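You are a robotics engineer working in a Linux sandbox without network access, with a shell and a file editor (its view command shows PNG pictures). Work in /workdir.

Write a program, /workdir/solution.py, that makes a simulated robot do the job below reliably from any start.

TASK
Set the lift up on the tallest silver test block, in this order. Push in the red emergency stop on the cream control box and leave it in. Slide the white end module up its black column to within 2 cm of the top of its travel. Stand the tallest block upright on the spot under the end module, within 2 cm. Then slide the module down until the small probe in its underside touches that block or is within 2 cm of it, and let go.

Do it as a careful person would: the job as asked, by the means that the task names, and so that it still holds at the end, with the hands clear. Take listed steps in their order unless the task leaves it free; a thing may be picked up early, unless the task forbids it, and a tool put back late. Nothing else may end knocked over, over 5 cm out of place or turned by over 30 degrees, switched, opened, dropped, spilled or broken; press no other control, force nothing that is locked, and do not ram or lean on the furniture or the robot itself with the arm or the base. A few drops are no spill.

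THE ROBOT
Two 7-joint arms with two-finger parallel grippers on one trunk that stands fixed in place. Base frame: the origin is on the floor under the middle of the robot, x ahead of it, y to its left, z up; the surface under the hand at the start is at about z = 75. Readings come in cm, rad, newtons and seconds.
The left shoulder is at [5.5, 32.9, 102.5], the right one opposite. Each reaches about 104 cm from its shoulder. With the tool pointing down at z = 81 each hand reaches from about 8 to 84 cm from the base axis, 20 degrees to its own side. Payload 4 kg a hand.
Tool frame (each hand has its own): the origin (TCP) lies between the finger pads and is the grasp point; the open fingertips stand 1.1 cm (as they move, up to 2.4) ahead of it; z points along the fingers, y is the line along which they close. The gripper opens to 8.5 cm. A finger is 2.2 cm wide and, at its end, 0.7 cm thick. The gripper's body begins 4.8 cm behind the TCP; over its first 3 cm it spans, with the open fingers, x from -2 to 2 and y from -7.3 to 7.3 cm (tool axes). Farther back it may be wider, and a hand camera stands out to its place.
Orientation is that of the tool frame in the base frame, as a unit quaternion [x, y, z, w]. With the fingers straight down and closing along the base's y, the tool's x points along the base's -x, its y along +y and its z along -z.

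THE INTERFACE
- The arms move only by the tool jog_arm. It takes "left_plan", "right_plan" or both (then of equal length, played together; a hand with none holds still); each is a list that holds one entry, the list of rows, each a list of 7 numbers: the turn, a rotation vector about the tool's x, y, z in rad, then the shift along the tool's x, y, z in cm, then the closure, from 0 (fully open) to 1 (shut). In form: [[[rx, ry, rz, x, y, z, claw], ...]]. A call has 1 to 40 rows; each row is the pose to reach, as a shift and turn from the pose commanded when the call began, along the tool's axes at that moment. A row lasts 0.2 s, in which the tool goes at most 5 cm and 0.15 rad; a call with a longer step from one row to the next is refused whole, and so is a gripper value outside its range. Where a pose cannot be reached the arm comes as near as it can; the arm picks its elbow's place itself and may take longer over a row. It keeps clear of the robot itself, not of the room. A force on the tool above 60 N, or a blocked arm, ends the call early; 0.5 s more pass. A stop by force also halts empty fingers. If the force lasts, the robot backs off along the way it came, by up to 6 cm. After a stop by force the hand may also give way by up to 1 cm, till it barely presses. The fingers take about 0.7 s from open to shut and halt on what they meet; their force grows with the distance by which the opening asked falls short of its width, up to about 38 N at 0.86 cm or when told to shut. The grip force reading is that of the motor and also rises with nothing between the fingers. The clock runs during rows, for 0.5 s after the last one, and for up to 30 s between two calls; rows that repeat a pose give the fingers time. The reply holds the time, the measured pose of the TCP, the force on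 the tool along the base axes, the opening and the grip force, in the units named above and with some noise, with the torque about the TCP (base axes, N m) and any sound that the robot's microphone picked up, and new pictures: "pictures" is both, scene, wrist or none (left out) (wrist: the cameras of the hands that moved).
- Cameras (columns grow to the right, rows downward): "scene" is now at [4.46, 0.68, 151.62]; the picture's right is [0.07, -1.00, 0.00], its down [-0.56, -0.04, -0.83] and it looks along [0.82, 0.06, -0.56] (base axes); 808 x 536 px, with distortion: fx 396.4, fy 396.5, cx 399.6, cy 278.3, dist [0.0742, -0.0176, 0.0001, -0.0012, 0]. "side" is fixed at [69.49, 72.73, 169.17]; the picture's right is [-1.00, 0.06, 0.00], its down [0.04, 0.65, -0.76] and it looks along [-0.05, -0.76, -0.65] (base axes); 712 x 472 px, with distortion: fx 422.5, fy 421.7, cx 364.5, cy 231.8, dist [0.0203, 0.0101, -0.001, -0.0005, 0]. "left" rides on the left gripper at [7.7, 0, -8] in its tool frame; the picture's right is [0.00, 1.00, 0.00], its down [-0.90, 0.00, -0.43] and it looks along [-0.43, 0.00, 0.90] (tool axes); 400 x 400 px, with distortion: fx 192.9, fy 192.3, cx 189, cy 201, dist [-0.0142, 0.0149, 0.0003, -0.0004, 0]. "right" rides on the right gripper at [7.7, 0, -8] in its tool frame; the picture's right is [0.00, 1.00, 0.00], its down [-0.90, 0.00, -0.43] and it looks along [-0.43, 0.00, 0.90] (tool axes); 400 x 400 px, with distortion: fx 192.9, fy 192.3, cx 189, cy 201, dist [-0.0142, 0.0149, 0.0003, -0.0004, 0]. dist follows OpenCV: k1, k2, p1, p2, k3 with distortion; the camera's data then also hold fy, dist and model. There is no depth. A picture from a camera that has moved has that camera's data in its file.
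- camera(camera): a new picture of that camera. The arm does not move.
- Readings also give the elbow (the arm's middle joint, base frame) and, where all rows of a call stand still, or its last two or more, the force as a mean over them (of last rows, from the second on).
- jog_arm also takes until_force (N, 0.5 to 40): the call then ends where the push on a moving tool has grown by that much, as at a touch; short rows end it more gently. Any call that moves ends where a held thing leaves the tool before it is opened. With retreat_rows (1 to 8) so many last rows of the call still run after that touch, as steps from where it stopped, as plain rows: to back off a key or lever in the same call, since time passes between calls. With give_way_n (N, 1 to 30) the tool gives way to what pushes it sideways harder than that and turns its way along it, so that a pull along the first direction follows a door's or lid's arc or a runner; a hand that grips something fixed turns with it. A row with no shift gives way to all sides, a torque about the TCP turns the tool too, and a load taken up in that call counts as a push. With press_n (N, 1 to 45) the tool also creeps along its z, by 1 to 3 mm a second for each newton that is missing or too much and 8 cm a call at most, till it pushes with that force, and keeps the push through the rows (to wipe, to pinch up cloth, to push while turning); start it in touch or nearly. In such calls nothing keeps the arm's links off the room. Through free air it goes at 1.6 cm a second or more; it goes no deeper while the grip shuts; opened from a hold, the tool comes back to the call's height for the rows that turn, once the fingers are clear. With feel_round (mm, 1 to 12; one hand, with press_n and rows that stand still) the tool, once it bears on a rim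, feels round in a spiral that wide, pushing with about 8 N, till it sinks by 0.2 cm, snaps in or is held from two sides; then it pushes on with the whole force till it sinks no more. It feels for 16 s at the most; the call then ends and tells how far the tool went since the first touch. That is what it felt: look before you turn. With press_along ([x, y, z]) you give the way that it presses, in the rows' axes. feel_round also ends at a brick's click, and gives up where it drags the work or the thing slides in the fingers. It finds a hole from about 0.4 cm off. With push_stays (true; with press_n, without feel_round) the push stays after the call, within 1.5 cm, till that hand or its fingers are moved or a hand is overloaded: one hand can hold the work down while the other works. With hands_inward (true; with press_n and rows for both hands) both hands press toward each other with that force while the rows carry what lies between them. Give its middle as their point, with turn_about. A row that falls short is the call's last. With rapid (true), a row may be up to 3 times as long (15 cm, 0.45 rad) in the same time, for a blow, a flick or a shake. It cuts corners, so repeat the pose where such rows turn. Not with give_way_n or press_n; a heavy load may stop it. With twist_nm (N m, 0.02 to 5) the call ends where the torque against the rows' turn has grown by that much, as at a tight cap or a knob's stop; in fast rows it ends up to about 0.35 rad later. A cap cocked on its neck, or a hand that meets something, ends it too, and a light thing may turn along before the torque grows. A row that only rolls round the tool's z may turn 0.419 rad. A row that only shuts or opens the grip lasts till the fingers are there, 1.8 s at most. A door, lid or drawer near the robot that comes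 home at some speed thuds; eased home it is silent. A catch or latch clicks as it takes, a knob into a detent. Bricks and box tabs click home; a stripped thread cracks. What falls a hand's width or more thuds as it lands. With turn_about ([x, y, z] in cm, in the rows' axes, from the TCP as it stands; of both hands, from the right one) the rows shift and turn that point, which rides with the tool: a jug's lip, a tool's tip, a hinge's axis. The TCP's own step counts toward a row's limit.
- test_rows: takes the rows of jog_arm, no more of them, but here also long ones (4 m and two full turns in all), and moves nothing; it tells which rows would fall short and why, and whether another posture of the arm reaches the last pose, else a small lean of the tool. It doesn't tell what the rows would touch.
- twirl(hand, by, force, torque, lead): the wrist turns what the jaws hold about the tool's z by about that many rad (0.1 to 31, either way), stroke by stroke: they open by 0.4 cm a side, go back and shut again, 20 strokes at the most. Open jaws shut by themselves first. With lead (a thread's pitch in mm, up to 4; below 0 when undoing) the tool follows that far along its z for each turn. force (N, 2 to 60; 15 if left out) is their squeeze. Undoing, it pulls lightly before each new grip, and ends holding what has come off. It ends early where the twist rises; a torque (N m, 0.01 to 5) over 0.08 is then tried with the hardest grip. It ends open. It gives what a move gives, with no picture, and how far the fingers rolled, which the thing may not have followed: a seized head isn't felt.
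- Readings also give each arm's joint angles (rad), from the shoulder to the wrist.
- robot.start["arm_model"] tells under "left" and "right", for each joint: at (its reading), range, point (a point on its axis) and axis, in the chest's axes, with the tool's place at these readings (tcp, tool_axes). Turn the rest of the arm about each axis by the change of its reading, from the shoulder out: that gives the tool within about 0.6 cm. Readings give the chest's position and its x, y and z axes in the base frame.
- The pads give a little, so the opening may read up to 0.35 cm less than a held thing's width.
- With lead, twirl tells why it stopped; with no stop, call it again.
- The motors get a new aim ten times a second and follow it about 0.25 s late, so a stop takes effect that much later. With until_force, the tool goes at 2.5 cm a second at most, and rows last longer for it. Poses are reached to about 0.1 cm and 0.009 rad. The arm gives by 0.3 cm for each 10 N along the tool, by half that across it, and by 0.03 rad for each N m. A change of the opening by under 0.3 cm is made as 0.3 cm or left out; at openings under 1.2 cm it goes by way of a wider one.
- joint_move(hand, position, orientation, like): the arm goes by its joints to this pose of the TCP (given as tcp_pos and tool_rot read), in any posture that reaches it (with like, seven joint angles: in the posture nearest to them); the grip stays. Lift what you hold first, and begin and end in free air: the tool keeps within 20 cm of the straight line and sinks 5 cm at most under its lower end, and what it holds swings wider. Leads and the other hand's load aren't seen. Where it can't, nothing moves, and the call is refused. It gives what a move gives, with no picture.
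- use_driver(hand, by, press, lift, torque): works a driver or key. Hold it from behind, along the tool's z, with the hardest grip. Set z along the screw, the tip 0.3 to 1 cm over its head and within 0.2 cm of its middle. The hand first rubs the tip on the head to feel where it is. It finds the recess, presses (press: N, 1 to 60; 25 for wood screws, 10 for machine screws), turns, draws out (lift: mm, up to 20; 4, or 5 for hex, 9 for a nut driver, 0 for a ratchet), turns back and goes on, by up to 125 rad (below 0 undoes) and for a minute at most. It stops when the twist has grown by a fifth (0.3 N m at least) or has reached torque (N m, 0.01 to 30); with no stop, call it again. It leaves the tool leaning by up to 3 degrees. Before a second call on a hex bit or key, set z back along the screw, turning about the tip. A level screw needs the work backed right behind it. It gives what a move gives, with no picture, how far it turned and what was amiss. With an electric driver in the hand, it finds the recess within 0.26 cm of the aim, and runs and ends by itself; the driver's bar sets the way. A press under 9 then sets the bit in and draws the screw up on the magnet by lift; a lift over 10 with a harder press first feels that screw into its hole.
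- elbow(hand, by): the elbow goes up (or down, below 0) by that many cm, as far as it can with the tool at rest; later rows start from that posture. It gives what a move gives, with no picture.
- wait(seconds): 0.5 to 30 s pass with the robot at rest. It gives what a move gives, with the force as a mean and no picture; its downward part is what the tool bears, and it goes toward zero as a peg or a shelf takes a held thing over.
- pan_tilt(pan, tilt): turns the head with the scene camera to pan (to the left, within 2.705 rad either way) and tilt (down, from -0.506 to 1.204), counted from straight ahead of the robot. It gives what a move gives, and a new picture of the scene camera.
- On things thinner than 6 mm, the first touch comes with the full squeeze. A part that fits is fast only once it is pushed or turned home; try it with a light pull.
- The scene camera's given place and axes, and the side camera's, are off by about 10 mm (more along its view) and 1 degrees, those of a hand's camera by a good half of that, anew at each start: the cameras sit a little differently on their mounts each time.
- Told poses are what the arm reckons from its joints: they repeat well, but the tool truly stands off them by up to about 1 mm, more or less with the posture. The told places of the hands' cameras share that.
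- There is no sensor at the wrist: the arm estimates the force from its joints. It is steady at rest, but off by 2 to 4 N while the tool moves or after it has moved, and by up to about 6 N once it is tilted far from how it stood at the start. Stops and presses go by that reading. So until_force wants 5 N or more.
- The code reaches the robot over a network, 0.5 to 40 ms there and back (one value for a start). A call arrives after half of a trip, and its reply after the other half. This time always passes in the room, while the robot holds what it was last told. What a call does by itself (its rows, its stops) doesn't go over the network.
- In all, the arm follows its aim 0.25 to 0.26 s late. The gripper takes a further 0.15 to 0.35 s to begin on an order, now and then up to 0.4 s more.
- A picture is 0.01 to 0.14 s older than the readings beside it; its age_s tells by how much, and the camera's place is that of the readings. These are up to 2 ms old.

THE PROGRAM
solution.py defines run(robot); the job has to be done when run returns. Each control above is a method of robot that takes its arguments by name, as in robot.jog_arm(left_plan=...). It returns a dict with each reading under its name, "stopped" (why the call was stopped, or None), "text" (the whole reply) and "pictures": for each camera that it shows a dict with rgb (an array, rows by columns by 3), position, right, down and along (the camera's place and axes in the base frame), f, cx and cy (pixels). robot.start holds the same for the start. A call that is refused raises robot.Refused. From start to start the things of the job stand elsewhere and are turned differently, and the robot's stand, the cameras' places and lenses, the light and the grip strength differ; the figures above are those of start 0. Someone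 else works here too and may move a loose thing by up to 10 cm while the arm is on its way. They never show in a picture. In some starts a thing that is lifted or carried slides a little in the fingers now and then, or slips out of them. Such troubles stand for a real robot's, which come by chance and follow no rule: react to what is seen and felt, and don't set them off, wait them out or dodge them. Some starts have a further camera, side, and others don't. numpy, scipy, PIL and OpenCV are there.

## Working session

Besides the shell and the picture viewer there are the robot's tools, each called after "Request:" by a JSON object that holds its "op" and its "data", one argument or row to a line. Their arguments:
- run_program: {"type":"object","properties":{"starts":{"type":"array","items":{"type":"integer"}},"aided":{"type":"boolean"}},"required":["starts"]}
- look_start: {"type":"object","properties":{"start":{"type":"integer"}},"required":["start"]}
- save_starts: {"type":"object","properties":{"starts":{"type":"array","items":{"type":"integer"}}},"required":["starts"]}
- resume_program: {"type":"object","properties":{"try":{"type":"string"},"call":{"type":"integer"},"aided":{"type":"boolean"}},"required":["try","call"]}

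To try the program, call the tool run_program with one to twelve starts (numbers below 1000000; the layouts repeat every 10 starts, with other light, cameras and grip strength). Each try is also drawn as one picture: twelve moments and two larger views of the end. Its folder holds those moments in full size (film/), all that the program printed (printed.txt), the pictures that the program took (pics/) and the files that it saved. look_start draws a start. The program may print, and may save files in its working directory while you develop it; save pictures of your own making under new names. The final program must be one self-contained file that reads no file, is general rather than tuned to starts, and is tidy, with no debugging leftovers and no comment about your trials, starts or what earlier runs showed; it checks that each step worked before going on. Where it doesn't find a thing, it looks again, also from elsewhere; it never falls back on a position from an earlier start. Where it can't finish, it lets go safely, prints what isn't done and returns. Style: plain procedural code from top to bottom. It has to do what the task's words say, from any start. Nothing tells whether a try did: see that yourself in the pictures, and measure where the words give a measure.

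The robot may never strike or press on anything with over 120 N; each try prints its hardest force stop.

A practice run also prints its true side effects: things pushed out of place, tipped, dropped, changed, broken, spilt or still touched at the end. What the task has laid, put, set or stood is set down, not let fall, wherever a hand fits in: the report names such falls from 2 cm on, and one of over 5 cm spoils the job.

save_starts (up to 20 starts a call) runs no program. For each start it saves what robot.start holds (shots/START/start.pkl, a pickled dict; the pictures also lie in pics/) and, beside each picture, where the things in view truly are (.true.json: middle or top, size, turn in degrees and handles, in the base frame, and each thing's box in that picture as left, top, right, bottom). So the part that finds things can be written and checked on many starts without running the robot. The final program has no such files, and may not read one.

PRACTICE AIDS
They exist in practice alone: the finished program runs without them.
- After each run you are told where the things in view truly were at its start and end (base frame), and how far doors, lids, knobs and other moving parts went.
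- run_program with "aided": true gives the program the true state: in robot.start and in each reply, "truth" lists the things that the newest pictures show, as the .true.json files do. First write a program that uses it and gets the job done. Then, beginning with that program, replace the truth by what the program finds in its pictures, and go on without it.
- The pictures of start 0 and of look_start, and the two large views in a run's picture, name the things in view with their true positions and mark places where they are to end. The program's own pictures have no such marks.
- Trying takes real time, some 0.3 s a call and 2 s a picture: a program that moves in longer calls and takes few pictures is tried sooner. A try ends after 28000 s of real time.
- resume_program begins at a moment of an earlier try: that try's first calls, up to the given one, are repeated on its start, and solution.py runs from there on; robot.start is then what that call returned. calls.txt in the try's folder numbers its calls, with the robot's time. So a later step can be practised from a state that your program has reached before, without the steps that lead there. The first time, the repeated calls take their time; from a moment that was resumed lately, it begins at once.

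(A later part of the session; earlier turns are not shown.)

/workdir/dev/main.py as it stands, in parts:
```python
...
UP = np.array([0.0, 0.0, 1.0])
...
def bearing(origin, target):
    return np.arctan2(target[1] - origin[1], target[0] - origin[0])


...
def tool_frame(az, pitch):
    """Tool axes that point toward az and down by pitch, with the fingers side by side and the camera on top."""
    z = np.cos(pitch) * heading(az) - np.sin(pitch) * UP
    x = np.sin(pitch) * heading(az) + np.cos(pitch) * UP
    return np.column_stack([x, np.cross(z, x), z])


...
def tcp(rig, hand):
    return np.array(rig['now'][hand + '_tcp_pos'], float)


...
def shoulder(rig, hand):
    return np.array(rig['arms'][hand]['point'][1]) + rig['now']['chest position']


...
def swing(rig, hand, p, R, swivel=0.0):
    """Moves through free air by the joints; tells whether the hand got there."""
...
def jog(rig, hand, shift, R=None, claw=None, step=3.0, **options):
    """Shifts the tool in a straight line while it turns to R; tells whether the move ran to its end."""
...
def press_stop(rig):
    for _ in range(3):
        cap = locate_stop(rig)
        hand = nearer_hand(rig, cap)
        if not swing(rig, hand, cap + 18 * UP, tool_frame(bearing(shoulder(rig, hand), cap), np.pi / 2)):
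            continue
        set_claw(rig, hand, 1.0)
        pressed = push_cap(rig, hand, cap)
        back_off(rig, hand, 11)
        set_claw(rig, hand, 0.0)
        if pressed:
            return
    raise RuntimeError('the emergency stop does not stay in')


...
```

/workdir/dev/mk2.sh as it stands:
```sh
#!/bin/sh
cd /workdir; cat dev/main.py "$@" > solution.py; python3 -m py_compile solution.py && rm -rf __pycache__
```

```bash
cd /workdir; sed -n 440,900p dev/main.py
```

```text
def scan_module(view):
    """The best fit of the shell anywhere over the bench, or None."""
    guesses = []
    for az in np.radians(np.arange(-40, 41, 5)):
        turn, distance, z = np.mgrid[-0.045:0.045:0.009, 55:115:4, TABLE + 3:TABLE + 40:1.5].reshape(3, -1)
        tips = view['position'] * [1, 1, 0] + distance[:, None] * heading(az + turn) + z[:, None] * UP
        axis = tips[:, None] + np.array([3, 8, 13, 18])[:, None] * UP
        white = (in_picture(view, axis) & (unlike_white(colours_at(view, project(view, axis))) < 0.4)).all(-1)
        if white.any():
            poses = np.c_[tips, az + turn][white]
            score = module_score(view, poses, 4, 16)
            guesses.append(dict(tip=poses[score.argmax(), :3], az=poses[score.argmax(), 3], score=score.max()))
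    guesses.sort(key=lambda guess: -guess['score'])
    fits = [fit_module(view, guess, [2, 0.7, 1.5], 4) for guess in guesses[:3]]
    return max((fit for fit in fits if fit['score'] > 1.35), key=lambda fit: fit['score'], default=None)


def module_grip(module):
    """The level tool pose that holds the shell by its sides."""
    return module['tip'] + MODULE_GRIP * UP - 0.3 * heading(module['az']), tool_frame(module['az'], 0.0)


def locate_module(rig):
    """The module as the head finds it and a hand then measures it from in front."""
    for pose in HEAD_POSES[1:] + HEAD_POSES[:1]:
        guess = scan_module(head_view(rig, *pose))
        if guess is None:
            continue
        grip, R = module_grip(guess)
        hand = nearer_hand(rig, grip)
        if swing(rig, hand, grip - 19 * R[:, 2] + 5 * UP, R, 1.3):
            module = fit_module(hand_view(rig, hand), guess, [2.5, 2, 2], 14)
            if module['score'] > 1.05:
                return module
    raise RuntimeError('the end module was not found')


def travel_left(view, module):
    """How far the module can still rise, going by the top of its black column."""
    heights = np.arange(21, 65, 0.1)
    black = column_seen(view, np.r_[module['tip'], module['az']][None], heights)[0]
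    return heights[black].max() - COLUMN_OVER if black.any() else np.inf


# ---------------------------------------------------------------- sliding the module

def remeasure_module(view, module, spread):
    """The module's place in a close picture; its height is sought widely, since only that can change."""
    poses = np.r_[module['tip'], module['az']] + np.arange(-8, 8.1, 0.25)[:, None] * [0, 0, 1, 0]
    guess = dict(module, tip=poses[module_score(view, poses, 6).argmax(), :3])
    seen = fit_module(view, guess, [spread, spread, 0.4], 6)
    return seen if seen['score'] > 1.05 else None


def take_module(rig, hand, module, swivel):
    """Measures the module from just before it and grips it. Gives it as measured; None leaves the hand clear."""
    grip, R = module_grip(module)
    if np.linalg.norm(tcp(rig, hand) - grip) > 30 and not swing(rig, hand, grip - 19 * R[:, 2], R, swivel):
        return None
    module = swing(rig, hand, grip - 10 * R[:, 2], R, swivel) and remeasure_module(hand_view(rig, hand), module, 0.6)
    if module:
        grip, R = module_grip(module)
        if go(rig, hand, grip - 7 * R[:, 2], step=1.5) and go(rig, hand, grip, step=0.5, until_force=12):
            set_claw(rig, hand, 1.0)
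            if abs(opening(rig, hand) - SHELL_WIDTH) < 0.6:
                return module
            set_claw(rig, hand, 0.0)
    back_off(rig, hand, 10)
    return None


def release_module(rig, hand, module):
    """Lets go and backs off; gives the module as it is then seen, or None, and that picture."""
    expected = dict(module, tip=np.r_[module['tip'][:2], tcp(rig, hand)[2] - MODULE_GRIP])
    set_claw(rig, hand, 0.0)
    back_off(rig, hand, 10)
    view = hand_view(rig, hand)
    back_off(rig, hand, 9)
    return remeasure_module(view, expected, 0.2), view


def raise_module(rig):
    """Slides the module up till it holds the hand back. With its elbow level the arm lifts best."""
    module = None
    for swivel in (1.55, 1.3, 1.7, 1.55):
        module = module or locate_module(rig)
        hand = nearer_hand(rig, module['tip'])
        module = take_module(rig, hand, module, swivel)
        if module is None:
            continue
        for aim in tcp(rig, hand)[2] + 3 * np.arange(1, 13):
            if not jog(rig, hand, 3 * UP, step=0.6) or aim - tcp(rig, hand)[2] > 1.5:
                break
        module, view = release_module(rig, hand, module)
        if module and travel_left(view, module) < 1.3:
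            return module
    raise RuntimeError('the end module does not go to the top')


def lower_module(rig, module, block):
    """Slides the module down till its probe is just over the block; gives the module as it is left."""
    for swivel in (1.3, 1.1, 1.5, 1.3):
        module = module or locate_module(rig)
        hand = nearer_hand(rig, module['tip'])
        module = take_module(rig, hand, module, swivel)
        if module is None:
            continue
        goal = tcp(rig, hand)[2] + block['top'][2] + PROBE_GAP - module['tip'][2]
        for _ in range(4):
            drop = tcp(rig, hand)[2] - goal
            if drop < 0.2:
                break
            jog(rig, hand, -drop * UP, step=0.8 if drop > 4 else 0.3, until_force=35)
        module, _ = release_module(rig, hand, module)
        if module and module['tip'][2] - block['top'][2] < 1.4:
            return module
    raise RuntimeError('the end module does not come down to the block')


# ---------------------------------------------------------------- finding blocks

def top_corners(top, yaw):
    return top[:, None] + BLOCK_WIDTH / np.sqrt(2) * heading(yaw[:, None] + np.pi / 4 + np.arange(4) * np.pi / 2)


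def block_edges(view, top, yaw):
    """The edges of upright blocks in pixels, and how much each counts.

    They are the two near and two far edges of the top, the three nearest upright ones and two at the foot.
    """
    to_eye = view['position'] - top
    toward = np.arctan2(to_eye[:, 1], to_eye[:, 0])
    nearest = toward + quarter_turn(yaw + np.pi / 4 - toward)
    upper = top_corners(top, nearest - 3 * np.pi / 4)
    corners = project(view, np.concatenate([upper, upper[:, :3] * [1, 1, 0] + TABLE * UP], 1))
    facing = (heading(nearest[:, None] + [-np.pi / 4, np.pi / 4]) * to_eye[:, None]).sum(-1) - BLOCK_WIDTH / 2
    left, right = np.clip(facing.T / np.linalg.norm(to_eye, axis=-1) / 0.15, 0, 1) / 2
    one = np.ones(len(top))
    return (corners[:, [[0, 1], [1, 2], [2, 3], [3, 0], [0, 4], [1, 5], [2, 6], [4, 5], [5, 6]]],
            np.stack([one, one, one, one, left, one / 2, right, left, right], -1))


def unlike_silver(view, corners):
    """How patchy, coloured or dark the faces with these corner pixels are; 0 for plain silver."""
    middle = corners.mean(-2, keepdims=True)
    rim = np.concatenate([corners, (corners + np.roll(corners, 1, -2)) / 2], -2)
    colours = colours_at(view, np.concatenate([middle, middle + 0.65 * (rim - middle)], -2))
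    light, red, yellow = np.moveaxis(colours.mean(-2), -1, 0)
    patchy = np.linalg.norm(colours.std(-2) * [0.5, 1.5, 1.5], axis=-1)
    return np.log1p((patchy / 6) ** 2) + np.maximum(np.hypot(red, yellow) - 9, 0) / 8 + np.maximum(38 - light, 0) / 10


def top_score(view, top, yaw, reach, count, silver):
    corners = project(view, top_corners(top, yaw))
    strength = edge_strength(view, corners[:, [[0, 1], [1, 2], [2, 3], [3, 0]]], reach, count)
    return strength.mean(-1) + strength.min(-1) - silver * unlike_silver(view, corners)


def block_score(views, top, yaw, reach):
    scores = []
    for view in views:
        ends, weights = block_edges(view, top, yaw)
        strength = edge_strength(view, ends, reach)
        scores.append(np.average(strength, -1, weights) + 0.4 * strength[:, :4].min(-1)
                      - unlike_silver(view, ends[:, :4, 0]))
    return np.mean(scores, 0)


def square_tops(view, low, high, z, count):
    """The silver squares at the height z that stand out most in a picture, between two corners of the bench."""
    tops = np.mgrid[low[0]:high[0]:0.4, low[1]:high[1]:0.4, z:z + 1:2].reshape(3, -1).T
    colour = colours_at(view, project(view, tops))
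    tops = tops[in_picture(view, tops) & (colour[:, 0] > 25) & (np.hypot(colour[:, 1], colour[:, 2]) < 14)]
    if not len(tops):
        return []
    reach = max(2.0, 0.6 * view['f'] / np.linalg.norm(tops - view['position'], axis=1).mean())
    yaws = np.arange(6) * np.pi / 12
    scores = np.array([top_score(view, tops, np.full(len(tops), yaw), reach, 2, 1.5) for yaw in yaws])
    score, yaw = scores.max(0), yaws[scores.argmax(0)]
    squares = []
    while len(squares) < count and score.max() > 0.5:
        best = score.argmax()
        squares.append(dict(top=tops[best], yaw=yaw[best], score=score[best]))
        score[np.linalg.norm(tops - tops[best], axis=1) < 2.5] = 0
    return squares


def fit_block(views, square, heights):
    """The upright block whose top is the given square of the first picture."""
    eye = views[0]['position']
    tops = at_height(eye, square['top'], heights)
    top = tops[block_score(views, tops, np.full(len(tops), square['yaw']), 2.5).argmax()]

    def moved(trials):
        return at_height(eye, top + trials[:, :3] * [1, 1, 0], top[2] + trials[:, 2])

    best, score = climb(lambda trials, reach: block_score(views, moved(trials), trials[:, 3], reach),
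                        [0, 0, 0, square['yaw']], [0.3, 0.3, 0.5, 0.12], 3, 9, 200)
    return dict(top=moved(best[None])[0], yaw=best[3], score=score)


def blocks_around(views, top, leeway, bar):
    """The blocks within 15 cm of a place whose height is within leeway of it and whose score is over the bar."""
    squares = square_tops(views[0], top - 15, top + 15, top[2], 4) if views else []
    blocks = [fit_block(views, square, top[2] + np.arange(0.5 - leeway, leeway - 0.4, 0.25)) for square in squares]
    return [block for block in blocks if block['score'] > bar and abs(block['top'][2] - top[2]) < leeway]


def locate_tallest(rig, spot, known=None):
    """Measures every block that the head can see and gives the tallest, which has to match one known from before.

    While a block is missing it looks again from other angles and follows up fainter sightings.
    """
    blocks = []
    for look, (head_bar, hand_bar, turn) in enumerate(((2.7, 1.6, 0.0), (2.4, 1.55, 0.4), (2.2, 1.4, -0.4))):
        squares = [square for pose in HEAD_POSES[2 * look:2 * look + 2]
                   for square in square_tops(head_view(rig, *pose), (32, -62), (spot[0] + 8, 62), TABLE + 9.5, 5)]
        tried = []
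        for square in sorted(squares, key=lambda square: -square['score']):
            place, settled = square['top'], tried + [block['top'] for block in blocks]
            if square['score'] < head_bar or any(apart(place, other) < 6.5 for other in settled):
                continue
            tried.append(place)
            found = blocks_around(look_down_at(rig, place, turn), place, 5.5, hand_bar)
            for block in sorted(found, key=lambda block: -block['score']):
                if all(apart(block['top'], other['top']) > 3 for other in blocks):
                    blocks.append(block)
        tallest = max(blocks, key=lambda block: block['top'][2], default=None)
        if tallest and (tallest['top'][2] > known['top'][2] - 1 if known else len(blocks) >= BLOCK_COUNT or look == 2):
            return tallest
    raise RuntimeError('the tallest block was not found')


def resight_block(rig, hand, block):
    """The block as the hand sees it now, or None."""
    return max(blocks_around([hand_view(rig, hand)], block['top'], 1.5, 1.3), default=None,
               key=lambda seen: seen['score'] - apart(seen['top'], block['top']) / 30)


def held_top(rig, hand):
    """The middle of the top of the block between the fingers, or None."""
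    if abs(opening(rig, hand) - BLOCK_WIDTH) > 0.5:
        return None
    view, grip = hand_view(rig, hand), tcp(rig, hand)
    az = bearing(np.zeros(2), tool_axes(rig, hand)[:, 2])
    axes = np.array([heading(az), heading(az + np.pi / 2), UP])

    def score(trials, reach):
        return top_score(view, grip + trials @ axes, np.full(len(trials), az), reach, 7, 0.4)

    grid = np.mgrid[-3:2.5:0.12, -0.3:0.31:0.15, 0:5:0.15].reshape(3, -1).T
    best, fit = climb(score, grid[score(grid, 5).argmax()], [0.1, 0.1, 0.15], 5, 8, 200)
    return grip + best @ axes if fit > 1.5 else None


def stands_under(rig, module, block):
    """Whether the block is still in its place, seen from low down since the module hides its top."""
    hand = nearer_hand(rig, module['tip'])
    for turn in (0, 0.3):
        az = module['az'] + turn
        if not swing(rig, hand, block['top'] - 22 * heading(az) + 12 * UP, tool_frame(az, np.radians(10)), 1.3):
            continue
        view = hand_view(rig, hand)
        tops = block['top'] + np.mgrid[-1:1.01:0.1, -1:1.01:0.1, 0:1].reshape(3, -1).T
        ends, weights = block_edges(view, tops, np.full(len(tops), block['yaw']))
        if np.average(edge_strength(view, ends, 2), -1, weights * [1, 1, 0, 0, 2, 2, 2, 1, 1]).max() > 0.9:
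            return True
    return False


# ---------------------------------------------------------------- moving the block

def block_grip(block, az):
    """The tool pose that holds the block square to its faces, pointing about toward az."""
    return block['top'] - BLOCK_GRIP * UP, tool_frame(az + quarter_turn(block['yaw'] - az), BLOCK_PITCH)


def hover_before(rig, hand, block):
    """Swings to above and before the handiest face of the block; gives the way the hand points, or None."""
    ahead = bearing(shoulder(rig, hand), block['top'])
    turns = quarter_turn(block['yaw'] - ahead) + np.array([0, -np.pi / 2, np.pi / 2])
    for az in ahead + turns[np.argsort(np.abs(turns))]:
        grip, R = block_grip(block, az)
        if all(posture(rig, hand, grip - back * R[:, 2], R, 0.4) is not None for back in (0, 8)):
            if swing(rig, hand, grip - 12 * heading(az) + 16 * UP, R, 0.4):
                return az
    return None


def take_block(rig, hand, block):
    """Closes in on the block, looking at it on the way, and grips it. Gives it as last seen, and whether it is held."""
    az = hover_before(rig, hand, block)
    if az is None:
        raise RuntimeError('the tallest block is out of reach')
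    for _ in range(2):
        seen = resight_block(rig, hand, block)
        if seen is None or apart(seen['top'], block['top']) > 2 or abs(quarter_turn(seen['yaw'] - az)) > 0.25:
            return seen, False
        grip, R = block_grip(seen, az)
        if not go(rig, hand, grip - 7.5 * R[:, 2], R):
            return seen, False
    if go(rig, hand, grip, step=1.0, until_force=12):
        set_claw(rig, hand, 1.0)
        if abs(opening(rig, hand) - BLOCK_WIDTH) < 0.5:
            return seen, True
        set_claw(rig, hand, 0.0)
    back_off(rig, hand, 8)
    return seen, False


def set_down(rig, hand, height):
    """Lowers the held block, whose foot is about that high over the table, till it bears; lets go and backs off."""
    goal = tcp(rig, hand)[2] - height - 0.3
    for _ in range(2):
        if tcp(rig, hand)[2] - goal > 0.45:
            jog(rig, hand, (goal - tcp(rig, hand)[2]) * UP, step=0.2, until_force=10)
    set_claw(rig, hand, 0.0)
    back_off(rig, hand, 8)


def carry_block(rig, hand, block, spot):
    """Carries the block low over the table and sets it down on the spot, or sooner if it slides in the fingers.

    Gives the block where it should now stand.
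    """
    top = held_top(rig, hand)
    if top is None:
        set_down(rig, hand, 0)
        return block
    standing, final = top[2], bearing(shoulder(rig, hand), spot)
    jog(rig, hand, CARRY_HEIGHT * UP, step=0.5)
    height = CARRY_HEIGHT
    for _ in range(8):
        az = bearing(np.zeros(2), rig['axes'][hand][:, 2])
        share = 1 / np.ceil(apart(spot, top) / 15 + 0.01)
        R = tool_frame(az + share * (final - az), BLOCK_PITCH)
        whole = jog(rig, hand, share * (spot - top) * [1, 1, 0], R, step=1.5)
        top = held_top(rig, hand)
        if top is None:
            top = tcp(rig, hand)
            break
        height = top[2] - standing
        if not whole or height < CARRY_HEIGHT - 1 or apart(spot, top) < 0.35:
            break
    az = bearing(np.zeros(2), rig['axes'][hand][:, 2])
    set_down(rig, hand, height)
    return dict(block, top=np.r_[top[:2], block['top'][2]], yaw=az)


def place_block(rig, module):
    """Stands the tallest block under the probe; gives it as it is seen there."""
    spot = module['tip']
    hand = nearer_hand(rig, spot)
    block = locate_tallest(rig, spot)
    for _ in range(10):
        park(rig, 'left' if hand == 'right' else 'right')
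        seen, held = take_block(rig, hand, block)
        if held:
            block = carry_block(rig, hand, seen, spot)
            seen = resight_block(rig, hand, block)
        if tcp(rig, hand)[2] < TABLE + 20:
            jog(rig, hand, 13 * UP - 6 * unit(rig['axes'][hand][:, 2] * [1, 1, 0]))
        if seen and apart(seen['top'], spot) < 0.9:
            return seen
        block = seen or locate_tallest(rig, spot, block)
    raise RuntimeError('the tallest block does not get onto the spot')


# ---------------------------------------------------------------- the job

def let_go(rig):
    """Puts down what a hand still holds and takes the hands clear."""
    for hand in HANDS:
        try:
            if rig['claw'][hand] and abs(opening(rig, hand) - BLOCK_WIDTH) < 0.5:
                set_down(rig, hand, CARRY_HEIGHT)
            elif rig['claw'][hand]:
                set_claw(rig, hand, 0.0)
                back_off(rig, hand, 15)
            park(rig, hand)
        except (RuntimeError, rig['robot'].Refused) as trouble:
            print(f'The {hand} hand stays where it is: {trouble}')


def run(robot):
    rig = {'robot': robot, 'now': robot.start, 'arms': robot.start['arm_model'], 'claw': {}, 'axes': {}, 'mount': {}}
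    for hand in HANDS:
        rig['claw'][hand] = 0.0
        rig['axes'][hand] = tool_axes(rig, hand)
        rig['mount'][hand] = dict(shift=np.zeros(3), roll=0.0, score=1.2)
        hand_view(rig, hand, robot.start['pictures'].get(hand))
    steps = ['push in the emergency stop', 'slide the module up', 'stand the block under it', 'slide the module down']
    done = 0
    try:
        press_stop(rig)
        for _ in range(3):
            done = 1
            module = raise_module(rig)
            done = 2
            block = place_block(rig, module)
            done = 3
            module = lower_module(rig, module, block)
            if stands_under(rig, module, block):
                done = 4
                print(f"Done: the block stands {apart(block['top'], module['tip']):.1f} cm off the spot, "
                      f"and the probe is {module['tip'][2] - block['top'][2]:.1f} cm over it.")
                break
        else:
            done = 2
            raise RuntimeError('the block is not seen under the lowered module')
    except (RuntimeError, robot.Refused) as trouble:
        print(f"Not done: {', '.join(steps[done:])}; {trouble}.")
    let_go(rig)
```

```bash
cd /workdir; cat dev/lift.py; echo ------; cat dev/inject.py; echo ------; cat dev/trace.py; echo -----; cat runs/015_start25/dbg.txt | head -120; ls runs
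```

```text
def nearer_hand(rig, point):
    return 'left'
def run(robot):
    rig = {'robot': robot, 'now': robot.start, 'arms': robot.start['arm_model'], 'claw': {}, 'axes': {}, 'mount': {}}
    for hand in HANDS:
        rig['claw'][hand] = 0.0
        rig['axes'][hand] = tool_axes(rig, hand)
        rig['mount'][hand] = dict(shift=np.zeros(3), roll=0.0, score=1.2)
        hand_view(rig, hand, robot.start['pictures'].get(hand))
    hand = 'left'
    module = take_module(rig, hand, locate_module(rig), 1.55)
    asked = tcp(rig, hand)[2]
    for _ in range(25):
        before = tcp(rig, hand)[2]
        whole = jog(rig, hand, (before + 3 - asked) * UP, step=0.6)
        asked = before + 3 if whole else tcp(rig, hand)[2]
        if tcp(rig, hand)[2] - before < 0.05:
            break
    release_module(rig, hand, module)
------


_nearer = nearer_hand
def nearer_hand(rig, point):
    return 'left' if point[0] > 85 else _nearer(rig, point)
_once = set()
_locate_stop = locate_stop
def locate_stop(rig):
    cap = _locate_stop(rig)
    if 'stop' not in _once:
        _once.add('stop'); return cap + [5, -7, 0]
    return cap
_locate_tallest = locate_tallest
def locate_tallest(rig, spot, known=None):
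    block = _locate_tallest(rig, spot, known)
    if 'block' not in _once:
        _once.add('block'); return dict(block, top=block['top'] + [7, 7, 0], yaw=block['yaw'] + 0.5)
    return block
_stands_under = stands_under
def stands_under(rig, module, block):
    r = _stands_under(rig, module, block)
    if 'under' not in _once:
        _once.add('under'); return False
    return r
------


# ---- development trace
def _fmt(x):
    if isinstance(x, dict):
        if 'lab' in x: return '<view>'
        if 'robot' in x: return ''
        return '{' + ' '.join('%s=%s' % (k, _fmt(v)) for k, v in x.items()) + '}'
    if isinstance(x, np.ndarray):
        if x.shape == (3, 3): return 'R(az%.0f,p%.0f)' % (np.degrees(np.arctan2(x[1, 2] + x[1, 0] * 1e-3, x[0, 2] + x[0, 0] * 1e-3)), np.degrees(np.arcsin(np.clip(-x[2, 2], -1, 1))))
        return str(np.round(x, 2).tolist()) if x.size < 9 else '<arr>'
    if isinstance(x, (list, tuple)): return '[' + ' '.join(_fmt(v) for v in x) + ']'
    if isinstance(x, (float, np.floating)): return '%.2f' % x
    return str(x)
def _log(s):
    with open('dbg.txt', 'a') as f: f.write(s + '\n')
def _wrap(name, state=False):
    f = globals()[name]
    def g(*a, **k):
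        r = f(*a, **k)
        s = '%s(%s %s) -> %s' % (name, ' '.join(_fmt(x) for x in a if not (isinstance(x, list) and x and isinstance(x[0], dict))), _fmt(k) if k else '', _fmt(r))
        if state:
            n, h = a[0]['now'], a[1]
            s = '    ' + s + ' | t%s %s F%s w%s q%s %s %s' % (n['t'], n[h + '_tcp_pos'], n[h + '_ft_force'], n[h + '_gripper_width'], np.round(n[h + '_joint angles'], 2).tolist(), n.get('heard') or '', (n['stopped'] or '')[:110])
        _log(s); return r
    globals()[name] = g
for _n in ('swing', 'jog'): _wrap(_n, True)
for _n in ('fit_mount', 'stop_at_height', 'locate_stop', 'push_cap', 'scan_module', 'fit_module', 'locate_module', 'travel_left', 'take_module', 'raise_module', 'lower_module', 'square_tops', 'fit_block', 'locate_tallest', 'held_top', 'stands_under', 'take_block', 'carry_block', 'place_block'): _wrap(_n)
_climb = climb
def climb(score, *a, **k):
    r = _climb(score, *a, **k)
    if 'held_top' in score.__qualname__: _log('  held fit ' + _fmt(r))
    return r
-----
fit_mount(<view> [37.36, 33.57, 112.93] R(az-117,p90) 8.53 ) -> {shift=[-0.25, -0.25, -0.9] roll=-0.02 score=4.09}
fit_mount(<view> [37.42, -33.56, 112.93] R(az-63,p90) 8.53 ) -> {shift=[0.11, -0.13, -0.57] roll=0.00 score=4.68}
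    swing( left [45.0, 52.0, 114.0] R(az-15,p55) ) -> True | t12.2 [45.03, 52.01, 113.99] F[-0.8, -0.1, 1.8] w8.53 q[-0.85, 0.03, -0.02, 1.71, -0.59, 1.16, 1.26]  
    swing( right [45.0, -52.0, 114.0] R(az15,p55) ) -> True | t19.7 [44.98, -52.01, 114.04] F[1.5, -0.7, 0.0] w8.53 q[-0.57, 0.02, 0.26, 1.71, -0.59, 1.17, 1.27]  
fit_module(<view> {tip=[98.66, -7.78, 82.5] az=-0.05 score=2.22} [2 0.70 1.50] 4 ) -> {tip=[97.47, -7.89, 82.89] az=-0.10 score=1.97}
fit_module(<view> {tip=[98.68, -7.18, 82.5] az=-0.04 score=1.72} [2 0.70 1.50] 4 ) -> {tip=[97.5, -7.9, 82.87] az=-0.10 score=1.97}
fit_module(<view> {tip=[113.72, -18.24, 96.0] az=-0.14 score=1.21} [2 0.70 1.50] 4 ) -> {tip=[120.0, -19.15, 93.21] az=0.20 score=1.09}
scan_module(<view> ) -> {tip=[97.5, -7.9, 82.87] az=-0.10 score=1.97}
    swing( left [78.3, -5.92, 100.97] R(az-6,p0) 1.30 ) -> True | t28.3 [78.29, -5.96, 100.98] F[-2.0, -0.6, -0.1] w8.53 q[1.31, 1.38, 1.3, 1.51, -0.58, -0.35, -0.75]  
fit_module(<view> {tip=[97.5, -7.9, 82.87] az=-0.10 score=1.97} [2.50 2 2] 14 ) -> {tip=[95.04, -6.35, 83.89] az=-0.10 score=1.72}
locate_module( ) -> {tip=[95.04, -6.35, 83.89] az=-0.10 score=1.72}
    swing( left [84.8, -5.27, 96.99] R(az-6,p0) 1.55 ) -> True | t31.0 [84.78, -5.25, 96.99] F[-3.8, -0.6, 0.7] w8.53 q[1.18, 1.63, 1.53, 1.29, -0.27, -0.22, -1.34]  
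fit_module(<view> {tip=[95.04, -6.35, 83.89] az=-0.10 score=1.72} [0.60 0.60 0.40] 6 ) -> {tip=[95.03, -6.34, 83.88] az=-0.10 score=1.56}
    jog( left [2.98, -0.38, -0.01] None {step=1.50}) -> True | t32.4 [87.77, -5.64, 96.96] F[-1.9, -0.7, 2.0] w8.53 q[1.11, 1.64, 1.55, 1.16, -0.29, -0.16, -1.32]  
    jog( left [6.96, -0.67, 0.02] None {step=0.50 until_force=12}) -> True | t35.9 [94.69, -6.27, 96.97] F[-1.1, 0.0, 1.9] w8.53 q[0.91, 1.67, 1.67, 0.78, -0.37, 0.02, -1.34]  
    jog( left [0.0, 0.0, 0.0] {claw=1.00}) -> True | t37.6 [94.7, -6.24, 96.99] F[-1.6, 2.5, 2.5] w7.27 q[0.91, 1.67, 1.68, 0.78, -0.37, 0.04, -1.34]  
take_module( left {tip=[95.04, -6.35, 83.89] az=-0.10 score=1.72} 1.55 ) -> {tip=[95.03, -6.34, 83.88] az=-0.10 score=1.56}
    jog( left [0.0, 0.0, 3.0] {step=0.60}) -> True | t39.1 [94.7, -6.25, 98.02] F[2.2, -1.4, -5.1] w7.24 q[0.91, 1.63, 1.61, 0.79, -0.33, 0.03, -1.3]  
    jog( left [0.0, 0.0, 1.03] {step=0.60}) -> True | t40.1 [94.69, -6.25, 98.76] F[-0.8, -1.1, -7.3] w7.24 q[0.91, 1.61, 1.59, 0.79, -0.32, 0.02, -1.28]  
    jog( left [0.0, 0.0, 0.74] {step=0.60}) -> True | t41.0 [94.71, -6.26, 99.33] F[-1.1, 2.0, -5.2] w7.24 q[0.91, 1.59, 1.58, 0.79, -0.31, 0.03, -1.26]  
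    jog( left [0.0, 0.0, 0.57] {step=0.60}) -> True | t41.8 [94.71, -6.26, 99.7] F[0.2, -1.2, -5.9] w7.24 q[0.91, 1.58, 1.56, 0.79, -0.3, 0.02, -1.25]  
    jog( left [0.0, 0.0, 0.37] {step=0.60}) -> True | t42.6 [94.71, -6.25, 100.12] F[-2.2, 3.0, -7.3] w7.24 q[0.91, 1.57, 1.55, 0.79, -0.3, 0.03, -1.25]  
    jog( left [0.0, 0.0, 0.42] {step=0.60}) -> False | t43.9 [94.76, -6.26, 100.61] F[0.8, 2.3, -5.2] w7.24 q[0.91, 1.56, 1.55, 0.79, -0.3, 0.04, -1.24]  stopped in row 1 (left hand): the arm was blocked (hand on something outside); the commanded pose is now the m
    jog( left [0.0, 0.0, 3.0] {step=0.60}) -> True | t46.1 [94.78, -6.4, 101.86] F[-4.2, 0.1, -6.0] w6.95 q[0.91, 1.51, 1.48, 0.78, -0.26, 0.04, -1.19]  
    jog( left [0.0, 0.0, 1.25] {step=0.60}) -> True | t47.3 [94.82, -6.42, 103.06] F[-0.6, -1.4, -4.0] w6.95 q[0.9, 1.48, 1.46, 0.77, -0.25, 0.04, -1.17]  
    jog( left [0.0, 0.0, 1.2] {step=0.60}) -> True | t48.4 [94.85, -6.42, 104.08] F[0.1, -4.4, -9.2] w6.95 q[0.9, 1.46, 1.43, 0.77, -0.23, 0.05, -1.15]  
    jog( left [0.0, 0.0, 1.02] {step=0.60}) -> True | t49.4 [94.88, -6.41, 104.87] F[1.8, -2.0, -6.5] w6.95 q[0.9, 1.44, 1.41, 0.76, -0.22, 0.06, -1.13]  
    jog( left [0.0, 0.0, 0.79] {step=0.60}) -> True | t50.3 [94.9, -6.44, 105.75] F[0.4, -3.8, -4.9] w6.95 q[0.89, 1.42, 1.4, 0.76, -0.21, 0.06, -1.11]  
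    jog( left [0.0, 0.0, 0.88] {step=0.60}) -> True | t51.2 [94.95, -6.41, 106.57] F[-1.3, -1.4, -3.4] w6.95 q[0.89, 1.41, 1.38, 0.75, -0.2, 0.07, -1.1]  
    jog( left [0.0, 0.0, 0.82] {step=0.60}) -> True | t52.2 [95.0, -6.44, 107.32] F[-1.3, 3.3, -7.1] w6.95 q[0.88, 1.39, 1.37, 0.74, -0.2, 0.09, -1.09]  
    jog( left [0.0, 0.0, 0.75] {step=0.60}) -> True | t53.1 [95.05, -6.44, 108.17] F[-5.8, 4.6, -6.9] w6.95 q[0.88, 1.38, 1.36, 0.72, -0.19, 0.1, -1.08]  
    jog( left [0.0, 0.0, 0.85] {step=0.60}) -> True | t54.1 [95.02, -6.43, 108.92] F[-2.7, 4.6, -6.2] w6.95 q[0.87, 1.36, 1.34, 0.72, -0.18, 0.1, -1.06]  
    jog( left [0.0, 0.0, 0.75] {step=0.60}) -> True | t55.0 [95.05, -6.43, 109.66] F[-2.8, 4.2, -3.1] w6.95 q[0.87, 1.35, 1.33, 0.71, -0.18, 0.11, -1.05]  
    jog( left [0.0, 0.0, 0.74] {step=0.60}) -> True | t56.0 [95.05, -6.44, 110.44] F[-5.8, 6.6, -7.4] w6.95 q[0.86, 1.33, 1.31, 0.7, -0.17, 0.12, -1.04]  
    jog( left [0.0, 0.0, 0.78] {step=0.60}) -> True | t56.9 [95.05, -6.43, 111.13] F[-0.4, 4.2, -9.4] w6.95 q[0.86, 1.32, 1.3, 0.69, -0.17, 0.13, -1.03]  
    jog( left [0.0, 0.0, 0.69] {step=0.60}) -> True | t57.9 [95.06, -6.46, 111.91] F[1.7, 5.1, -8.3] w6.95 q[0.86, 1.31, 1.29, 0.68, -0.16, 0.14, -1.01]  
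    jog( left [0.0, 0.0, 0.78] {step=0.60}) -> True | t58.8 [95.1, -6.46, 112.63] F[-0.4, 2.1, -5.5] w6.95 q[0.85, 1.3, 1.28, 0.67, -0.16, 0.15, -1.0]  
    jog( left [0.0, 0.0, 0.72] {step=0.60}) -> True | t59.8 [95.13, -6.46, 113.29] F[-0.9, 2.9, -7.4] w6.95 q[0.84, 1.28, 1.26, 0.65, -0.15, 0.16, -0.99]  
    jog( left [0.0, 0.0, 0.66] {step=0.60}) -> True | t60.7 [95.13, -6.45, 114.03] F[-1.8, 3.8, -7.7] w6.95 q[0.84, 1.27, 1.25, 0.64, -0.15, 0.18, -0.98]  
    jog( left [0.0, 0.0, 0.74] {step=0.60}) -> True | t61.6 [95.17, -6.48, 114.74] F[-3.3, 3.5, -9.2] w6.95 q[0.83, 1.26, 1.23, 0.62, -0.14, 0.19, -0.96]  
    jog( left [0.0, 0.0, 0.71] {step=0.60}) -> True | t62.6 [95.19, -6.44, 115.4] F[-4.2, 8.8, -6.7] w6.95 q[0.82, 1.25, 1.23, 0.61, -0.14, 0.21, -0.96]  
    jog( left [0.0, 0.0, 0.66] {step=0.60}) -> True | t63.5 [95.23, -6.49, 116.03] F[-5.7, 7.6, -5.9] w6.95 q[0.82, 1.25, 1.22, 0.59, -0.14, 0.22, -0.95]  
    jog( left [0.0, 0.0, 0.0] {claw=0.00}) -> True | t65.7 [95.21, -6.51, 116.29] F[-2.6, -1.2, 1.5] w8.53 q[0.81, 1.24, 1.21, 0.59, -0.14, 0.22, -0.94]  
    jog( left [-9.94, 1.05, 0.0] {step=2.00}) -> True | t67.2 [85.08, -5.59, 118.52] F[-1.4, 0.6, 0.5] w8.53 q[1.13, 1.09, 1.27, 1.16, -0.11, -0.05, -0.89]  
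    jog( left [-8.95, 0.94, 0.0] {step=2.00}) -> True | t69.0 [76.16, -4.81, 118.65] F[-2.5, -0.9, 1.2] w8.53 q[1.37, 1.02, 1.37, 1.49, -0.12, -0.16, -0.86]  
fit_module(<view> {tip=[95.03, -6.34, 102.43] az=-0.10 score=1.56} [0.20 0.20 0.40] 6 ) -> {tip=[95.0, -6.33, 102.52] az=-0.10 score=1.54}
002_start0
003_start0
004_start0
005_start0
006_start0
007_start0
008_start1
008_start2
008_start3
008_start4
008_start5
008_start6
008_start7
008_start8
008_start9
009_start20
010_start20
011_start21
011_start22
011_start23
011_start24
011_start25
011_start26
011_start27
011_start28
011_start29
012_start28
012_start32
012_start39
013_start20
014_start25
015_start25
```

```bash
cd /workdir; for r in 011_start21 011_start24 012_start28; do echo == $r; grep -n "step=0.60" runs/$r/dbg.txt | cut -c1-200; grep -n "travel_left" runs/$r/dbg.txt; done; grep -n "jog\|swing" runs/014_start25/dbg.txt | head -20 | cut -c1-220
```

```text
== 011_start21
37:    jog( right [0.0, 0.0, 3.0] {step=0.60}) -> True | t70.3 [94.52, -11.41, 99.78] F[6.2, 4.3, -4.0] w6.94 q[0.9, 1.57, 1.53, 1.14, -0.22, -0.14, -1.33]  
38:    jog( right [0.0, 0.0, 3.0] {step=0.60}) -> True | t71.9 [94.52, -11.42, 102.91] F[2.1, -2.5, -4.1] w6.94 q[0.89, 1.49, 1.49, 1.14, -0.17, -0.14, -1.3]  
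39:    jog( right [0.0, 0.0, 3.0] {step=0.60}) -> True | t73.4 [94.51, -11.42, 105.98] F[4.1, 4.1, -4.1] w6.94 q[0.89, 1.42, 1.45, 1.13, -0.12, -0.14, -1.26]  
40:    jog( right [0.0, 0.0, 3.0] {step=0.60}) -> True | t75.0 [94.53, -11.41, 108.92] F[2.8, -0.2, -6.2] w6.94 q[0.88, 1.35, 1.41, 1.12, -0.08, -0.12, -1.22]  
41:    jog( right [0.0, 0.0, 3.0] {step=0.60}) -> True | t76.5 [94.52, -11.4, 111.97] F[4.7, 4.0, -3.6] w6.94 q[0.87, 1.28, 1.37, 1.1, -0.04, -0.1, -1.18]  
42:    jog( right [0.0, 0.0, 3.0] {step=0.60}) -> True | t78.0 [94.52, -11.4, 114.94] F[2.3, 2.4, -8.3] w6.94 q[0.86, 1.22, 1.33, 1.07, 0.0, -0.07, -1.14]  
43:    jog( right [0.0, 0.0, 3.0] {step=0.60}) -> True | t79.6 [94.54, -11.39, 117.93] F[5.2, 1.4, -3.4] w6.94 q[0.84, 1.15, 1.28, 1.03, 0.04, -0.03, -1.1]  
44:    jog( right [0.0, 0.0, 3.0] {step=0.60}) -> True | t81.1 [94.58, -11.4, 120.71] F[1.4, 3.2, -6.7] w6.94 q[0.82, 1.09, 1.23, 0.99, 0.07, 0.02, -1.05]  
45:    jog( right [0.0, 0.0, 3.0] {step=0.60}) -> True | t82.7 [94.61, -11.4, 123.35] F[2.4, 1.1, -5.2] w6.94 q[0.79, 1.04, 1.17, 0.93, 0.09, 0.07, -1.01]  
46:    jog( right [0.0, 0.0, 3.0] {step=0.60}) -> False | t84.7 [94.72, -11.41, 123.41] F[0.5, 4.7, -4.6] w6.94 q[0.78, 1.02, 1.12, 0.91, 0.1, 0.11, -0.97]  stopped in row 5 (right hand): the arm was 
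52:travel_left(<view> {tip=[94.81, -11.44, 110.01] az=-0.10 score=1.61} ) -> -0.30
== 011_start24
37:    jog( right [0.0, 0.0, 3.0] {step=0.60}) -> True | t74.5 [94.48, -16.45, 99.52] F[-4.9, -1.5, -4.1] w6.97 q[0.85, 1.57, 1.53, 1.24, -0.07, -0.3, -1.49]  
38:    jog( right [0.0, 0.0, 3.0] {step=0.60}) -> True | t76.1 [94.5, -16.45, 102.44] F[2.3, 2.2, -4.1] w6.97 q[0.85, 1.5, 1.5, 1.24, -0.01, -0.3, -1.46]  
39:    jog( right [0.0, 0.0, 3.0] {step=0.60}) -> True | t77.6 [94.55, -16.44, 105.42] F[-3.9, -2.3, -6.2] w6.97 q[0.85, 1.43, 1.47, 1.23, 0.04, -0.29, -1.43]  
40:    jog( right [0.0, 0.0, 3.0] {step=0.60}) -> True | t79.2 [94.57, -16.44, 108.36] F[-3.5, -0.1, -5.9] w6.97 q[0.84, 1.35, 1.43, 1.22, 0.09, -0.28, -1.4]  
41:    jog( right [0.0, 0.0, 3.0] {step=0.60}) -> True | t80.7 [94.6, -16.43, 111.34] F[-3.7, -2.4, -5.1] w6.97 q[0.83, 1.28, 1.39, 1.2, 0.15, -0.26, -1.37]  
42:    jog( right [0.0, 0.0, 3.0] {step=0.60}) -> True | t82.3 [94.62, -16.43, 114.75] F[0.1, -0.4, -5.5] w6.97 q[0.82, 1.2, 1.34, 1.17, 0.21, -0.22, -1.34]  
43:    jog( right [0.0, 0.0, 3.0] {step=0.60}) -> True | t83.8 [94.68, -16.42, 117.78] F[4.1, 5.6, -4.5] w6.97 q[0.8, 1.13, 1.29, 1.13, 0.26, -0.17, -1.31]  
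44:    jog( right [0.0, 0.0, 3.0] {step=0.60}) -> True | t85.3 [94.68, -16.42, 120.87] F[-0.4, -1.8, -6.5] w6.97 q[0.78, 1.06, 1.22, 1.09, 0.32, -0.12, -1.27]  
45:    jog( right [0.0, 0.0, 3.0] {step=0.60}) -> True | t86.9 [94.71, -16.41, 123.21] F[-0.2, 2.2, -11.8] w6.97 q[0.75, 1.0, 1.13, 1.04, 0.37, -0.06, -1.23]  
46:    jog( right [0.0, 0.0, 3.0] {step=0.60}) -> False | t89.0 [94.85, -16.44, 123.29] F[-0.6, -0.2, -3.6] w6.97 q[0.72, 0.97, 1.06, 1.01, 0.39, -0.02, -1.18]  stopped in row 5 (right hand): the arm 
52:travel_left(<view> {tip=[94.86, -16.44, 109.92] az=-0.10 score=1.53} ) -> -0.40
== 012_start28
35:    jog( right [0.0, 0.0, 3.0] {step=0.60}) -> True | t76.3 [94.73, -16.24, 99.67] F[-1.3, 6.8, -7.8] w7.23 q[0.85, 1.57, 1.52, 1.22, -0.11, -0.29, -1.44]  
36:    jog( right [0.0, 0.0, 3.0] {step=0.60}) -> True | t77.8 [94.77, -16.25, 102.71] F[-1.3, 6.8, -8.9] w7.23 q[0.85, 1.49, 1.49, 1.22, -0.05, -0.28, -1.42]  
37:    jog( right [0.0, 0.0, 3.0] {step=0.60}) -> True | t79.3 [94.75, -16.25, 105.69] F[2.6, 7.1, -8.1] w7.23 q[0.84, 1.42, 1.47, 1.22, 0.04, -0.28, -1.44]  
38:    jog( right [0.0, 0.0, 3.0] {step=0.60}) -> True | t80.8 [94.75, -16.26, 108.63] F[2.9, 8.0, -8.0] w7.23 q[0.84, 1.35, 1.43, 1.21, 0.09, -0.26, -1.41]  
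39:    jog( right [0.0, 0.0, 3.0] {step=0.60}) -> True | t82.3 [94.75, -16.26, 111.6] F[-0.5, 3.3, -7.3] w7.23 q[0.83, 1.28, 1.39, 1.19, 0.15, -0.23, -1.38]  
40:    jog( right [0.0, 0.0, 3.0] {step=0.60}) -> True | t83.9 [94.74, -16.26, 114.57] F[-0.2, 3.9, -7.5] w7.23 q[0.82, 1.2, 1.34, 1.16, 0.2, -0.2, -1.35]  
41:    jog( right [0.0, 0.0, 3.0] {step=0.60}) -> True | t85.4 [94.74, -16.27, 117.5] F[-0.2, 2.1, -8.3] w7.23 q[0.8, 1.13, 1.28, 1.12, 0.26, -0.16, -1.31]  
42:    jog( right [0.0, 0.0, 3.0] {step=0.60}) -> True | t86.9 [94.75, -16.27, 120.4] F[-2.0, 5.6, -11.8] w7.23 q[0.78, 1.06, 1.21, 1.08, 0.31, -0.11, -1.28]  
43:    jog( right [0.0, 0.0, 3.0] {step=0.60}) -> True | t88.4 [94.81, -16.29, 123.19] F[-1.7, 5.0, -13.5] w7.23 q[0.74, 0.99, 1.12, 1.03, 0.36, -0.05, -1.23]  
44:    jog( right [0.0, 0.0, 3.0] {step=0.60}) -> False | t90.4 [94.81, -16.43, 123.41] F[-4.7, 1.3, -4.7] w6.94 q[0.71, 0.96, 1.04, 1.01, 0.4, -0.01, -1.17]  stopped in row 5 (right hand): the arm wa
49:travel_left(<view> {tip=[95.03, -16.41, 109.87] az=-0.09 score=1.28} ) -> -0.10
3:    swing( left [45.0, 52.0, 114.0] R(az-15,p55) ) -> True | t12.2 [45.03, 52.01, 113.99] F[-0.8, -0.1, 1.8] w8.53 q[-0.85, 0.03, -0.02, 1.71, -0.59, 1.16, 1.26]  
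4:    swing( right [45.0, -52.0, 114.0] R(az15,p55) ) -> True | t19.7 [44.98, -52.01, 114.04] F[1.5, -0.7, 0.0] w8.53 q[-0.57, 0.02, 0.26, 1.71, -0.59, 1.17, 1.27]  
6:    swing( left [52.4, 38.93, 100.4] R(az-2,p43) ) -> True | t28.6 [52.35, 38.92, 100.36] F[-1.6, 0.4, 0.3] w8.53 q[-0.32, 0.08, -0.04, 2.31, 1.38, -0.23, -1.15]  
7:    jog( left [-0.6, -15.97, 0.04] None ) -> True | t31.8 [51.86, 22.9, 100.5] F[-0.7, -1.6, 1.4] w8.53 q[1.56, 0.17, 1.36, 2.33, -0.33, -0.04, 0.1]  
9:    swing( left [75.19, 23.43, 100.18] R(az-8,p90) ) -> False | t31.8 [51.86, 22.9, 100.5] F[-0.7, -1.6, 1.4] w8.53 q[1.56, 0.17, 1.36, 2.33, -0.33, -0.04, 0.1]  
10:    swing( left [45.0, 52.0, 114.0] R(az-15,p55) ) -> True | t38.6 [45.0, 52.03, 114.01] F[0.3, -2.0, 0.9] w8.53 q[-0.56, 0.02, 0.28, 1.71, -0.6, 1.17, 1.27]  
12:    swing( left [52.4, 38.93, 100.4] R(az-2,p43) ) -> True | t47.5 [52.41, 38.96, 100.44] F[-1.6, 0.3, 0.5] w8.53 q[-0.28, 0.08, 0.01, 2.31, 1.43, -0.24, -1.2]  
13:    jog( left [-0.66, -16.01, -0.04] None ) -> True | t50.7 [51.75, 22.86, 100.41] F[-0.8, 0.6, 0.0] w8.53 q[1.57, 0.17, 1.36, 2.34, -0.32, -0.04, 0.09]  
15:    swing( left [70.2, 30.42, 100.12] R(az-2,p90) ) -> True | t57.1 [70.18, 30.46, 100.08] F[-0.3, 0.2, 1.2] w8.53 q[0.04, 0.9, -0.01, 0.6, 0.01, 1.65, -0.0]  
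16:    jog( left [0.0, 0.0, 0.0] {claw=1.00}) -> True | t59.6 [70.18, 30.44, 100.12] F[0.9, 1.0, 1.1] w0.0 q[0.04, 0.9, -0.01, 0.6, 0.01, 1.65, -0.0]  
17:    jog( left [0.02, -0.02, -11.0] None {claw=1.00 step=2.00}) -> True | t61.3 [70.22, 30.43, 89.09] F[-1.3, 0.1, 1.8] w0.0 q[0.04, 0.93, -0.01, 0.88, 0.01, 1.33, -0.0]  
19:    jog( left [-0.11, 0.14, -2.97] None {step=1.00 until_force=15}) -> True | t63.1 [70.13, 30.59, 86.09] F[-0.3, 1.2, 2.2] w0.0 q[0.03, 0.96, -0.01, 0.93, 0.01, 1.26, -0.0]  
20:    jog( left [-0.0, -0.0, -4.0] {step=0.25 until_force=25}) -> False | t66.9 [70.17, 30.59, 84.35] F[0.0, 2.0, 4.2] w0.0 q[0.03, 0.97, -0.01, 0.96, 0.01, 1.2, -0.0] click stopped in row 16 (left hand): the force on t
21:    jog( left [0.05, -0.16, 4.74] None {step=2.00}) -> True | t68.0 [70.14, 30.4, 89.01] F[1.7, 0.6, 2.4] w0.0 q[0.04, 0.93, -0.01, 0.88, 0.01, 1.33, -0.0]  
25:    jog( left [-0.0, 0.0, 11.0] {step=2.00}) -> True | t69.8 [70.18, 30.35, 100.01] F[-0.6, 0.3, 0.0] w0.0 q[0.04, 0.9, -0.0, 0.6, 0.01, 1.65, -0.0]  
26:    jog( left [0.0, 0.0, 0.0] {claw=0.00}) -> True | t71.4 [70.18, 30.35, 100.04] F[-0.3, 0.2, 0.8] w8.53 q[0.04, 0.9, -0.0, 0.6, 0.01, 1.65, -0.0]  
27:    swing( left [45.0, 52.0, 114.0] R(az-15,p55) ) -> True | t75.8 [45.03, 52.0, 113.98] F[-0.3, -1.3, 2.0] w8.53 q[-0.76, 0.02, 0.07, 1.71, -0.59, 1.16, 1.27]  
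32:    swing( left [78.09, -5.86, 101.1] R(az-6,p0) 1.30 ) -> True | t84.8 [78.09, -5.82, 101.09] F[-2.9, 1.4, -0.3] w8.53 q[1.31, 1.37, 1.28, 1.52, -0.58, -0.36, -0.73]  
35:    swing( left [84.88, -5.27, 96.96] R(az-6,p0) 1.55 ) -> True | t87.4 [84.9, -5.26, 96.98] F[-2.2, -0.3, 1.3] w8.53 q[1.18, 1.63, 1.54, 1.29, -0.3, -0.22, -1.32]  
37:    jog( left [2.87, -0.36, -0.02] None {step=1.50}) -> True | t88.5 [87.77, -5.59, 96.89] F[-1.6, -0.5, 0.7] w8.53 q[1.11, 1.64, 1.56, 1.16, -0.32, -0.16, -1.31]  
```

```bash
cd /workdir; cp dev/main.py dev/main_v1.py; python3 - <<'E'
p='dev/main.py'; s=open(p).read()
old='''        for aim in tcp(rig, hand)[2] + 3 * np.arange(1, 13):
            if not jog(rig, hand, 3 * UP, step=0.6) or aim - tcp(rig, hand)[2] > 1.5:
                break
        module, view'''
new='''        lift_to_stop(rig, hand)
        module, view'''
assert old in s; s=s.replace(old,new)
old='''def raise_module(rig):
    """Slides the module up till it holds the hand back. With its elbow level the arm lifts best."""
'''
new='''def lift_to_stop(rig, hand):
    """Pulls upward in short strokes, never aiming more than one stroke ahead, till the hand rises no further."""
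    aim = tcp(rig, hand)[2]
    for _ in range(60):
        before = tcp(rig, hand)[2]
        whole = jog(rig, hand, (before + 3 - aim) * UP, step=0.6)
        aim = before + 3 if whole else tcp(rig, hand)[2]
        if tcp(rig, hand)[2] - before < 0.3:
            return


def raise_module(rig):
    """Slides the module up to the top of its travel. With its elbow level the arm lifts best."""
'''
assert old in s; s=s.replace(old,new)
old='''        if not swing(rig, hand, cap + 18 * UP, tool_frame(bearing(shoulder(rig, hand), cap), np.pi / 2)):
            continue
'''
new='''        down = tool_frame(bearing(shoulder(rig, hand), cap), np.pi / 2)
        if not any(swing(rig, hand, cap + height * UP, down) for height in (18, 11)):
            continue
'''
assert old in s; s=s.replace(old,new)
open(p,'w').write(s)
E
awk 'length>120' dev/main.py; dev/mk2.sh dev/trace.py dev/inject.py
```

```text
(no output)
```

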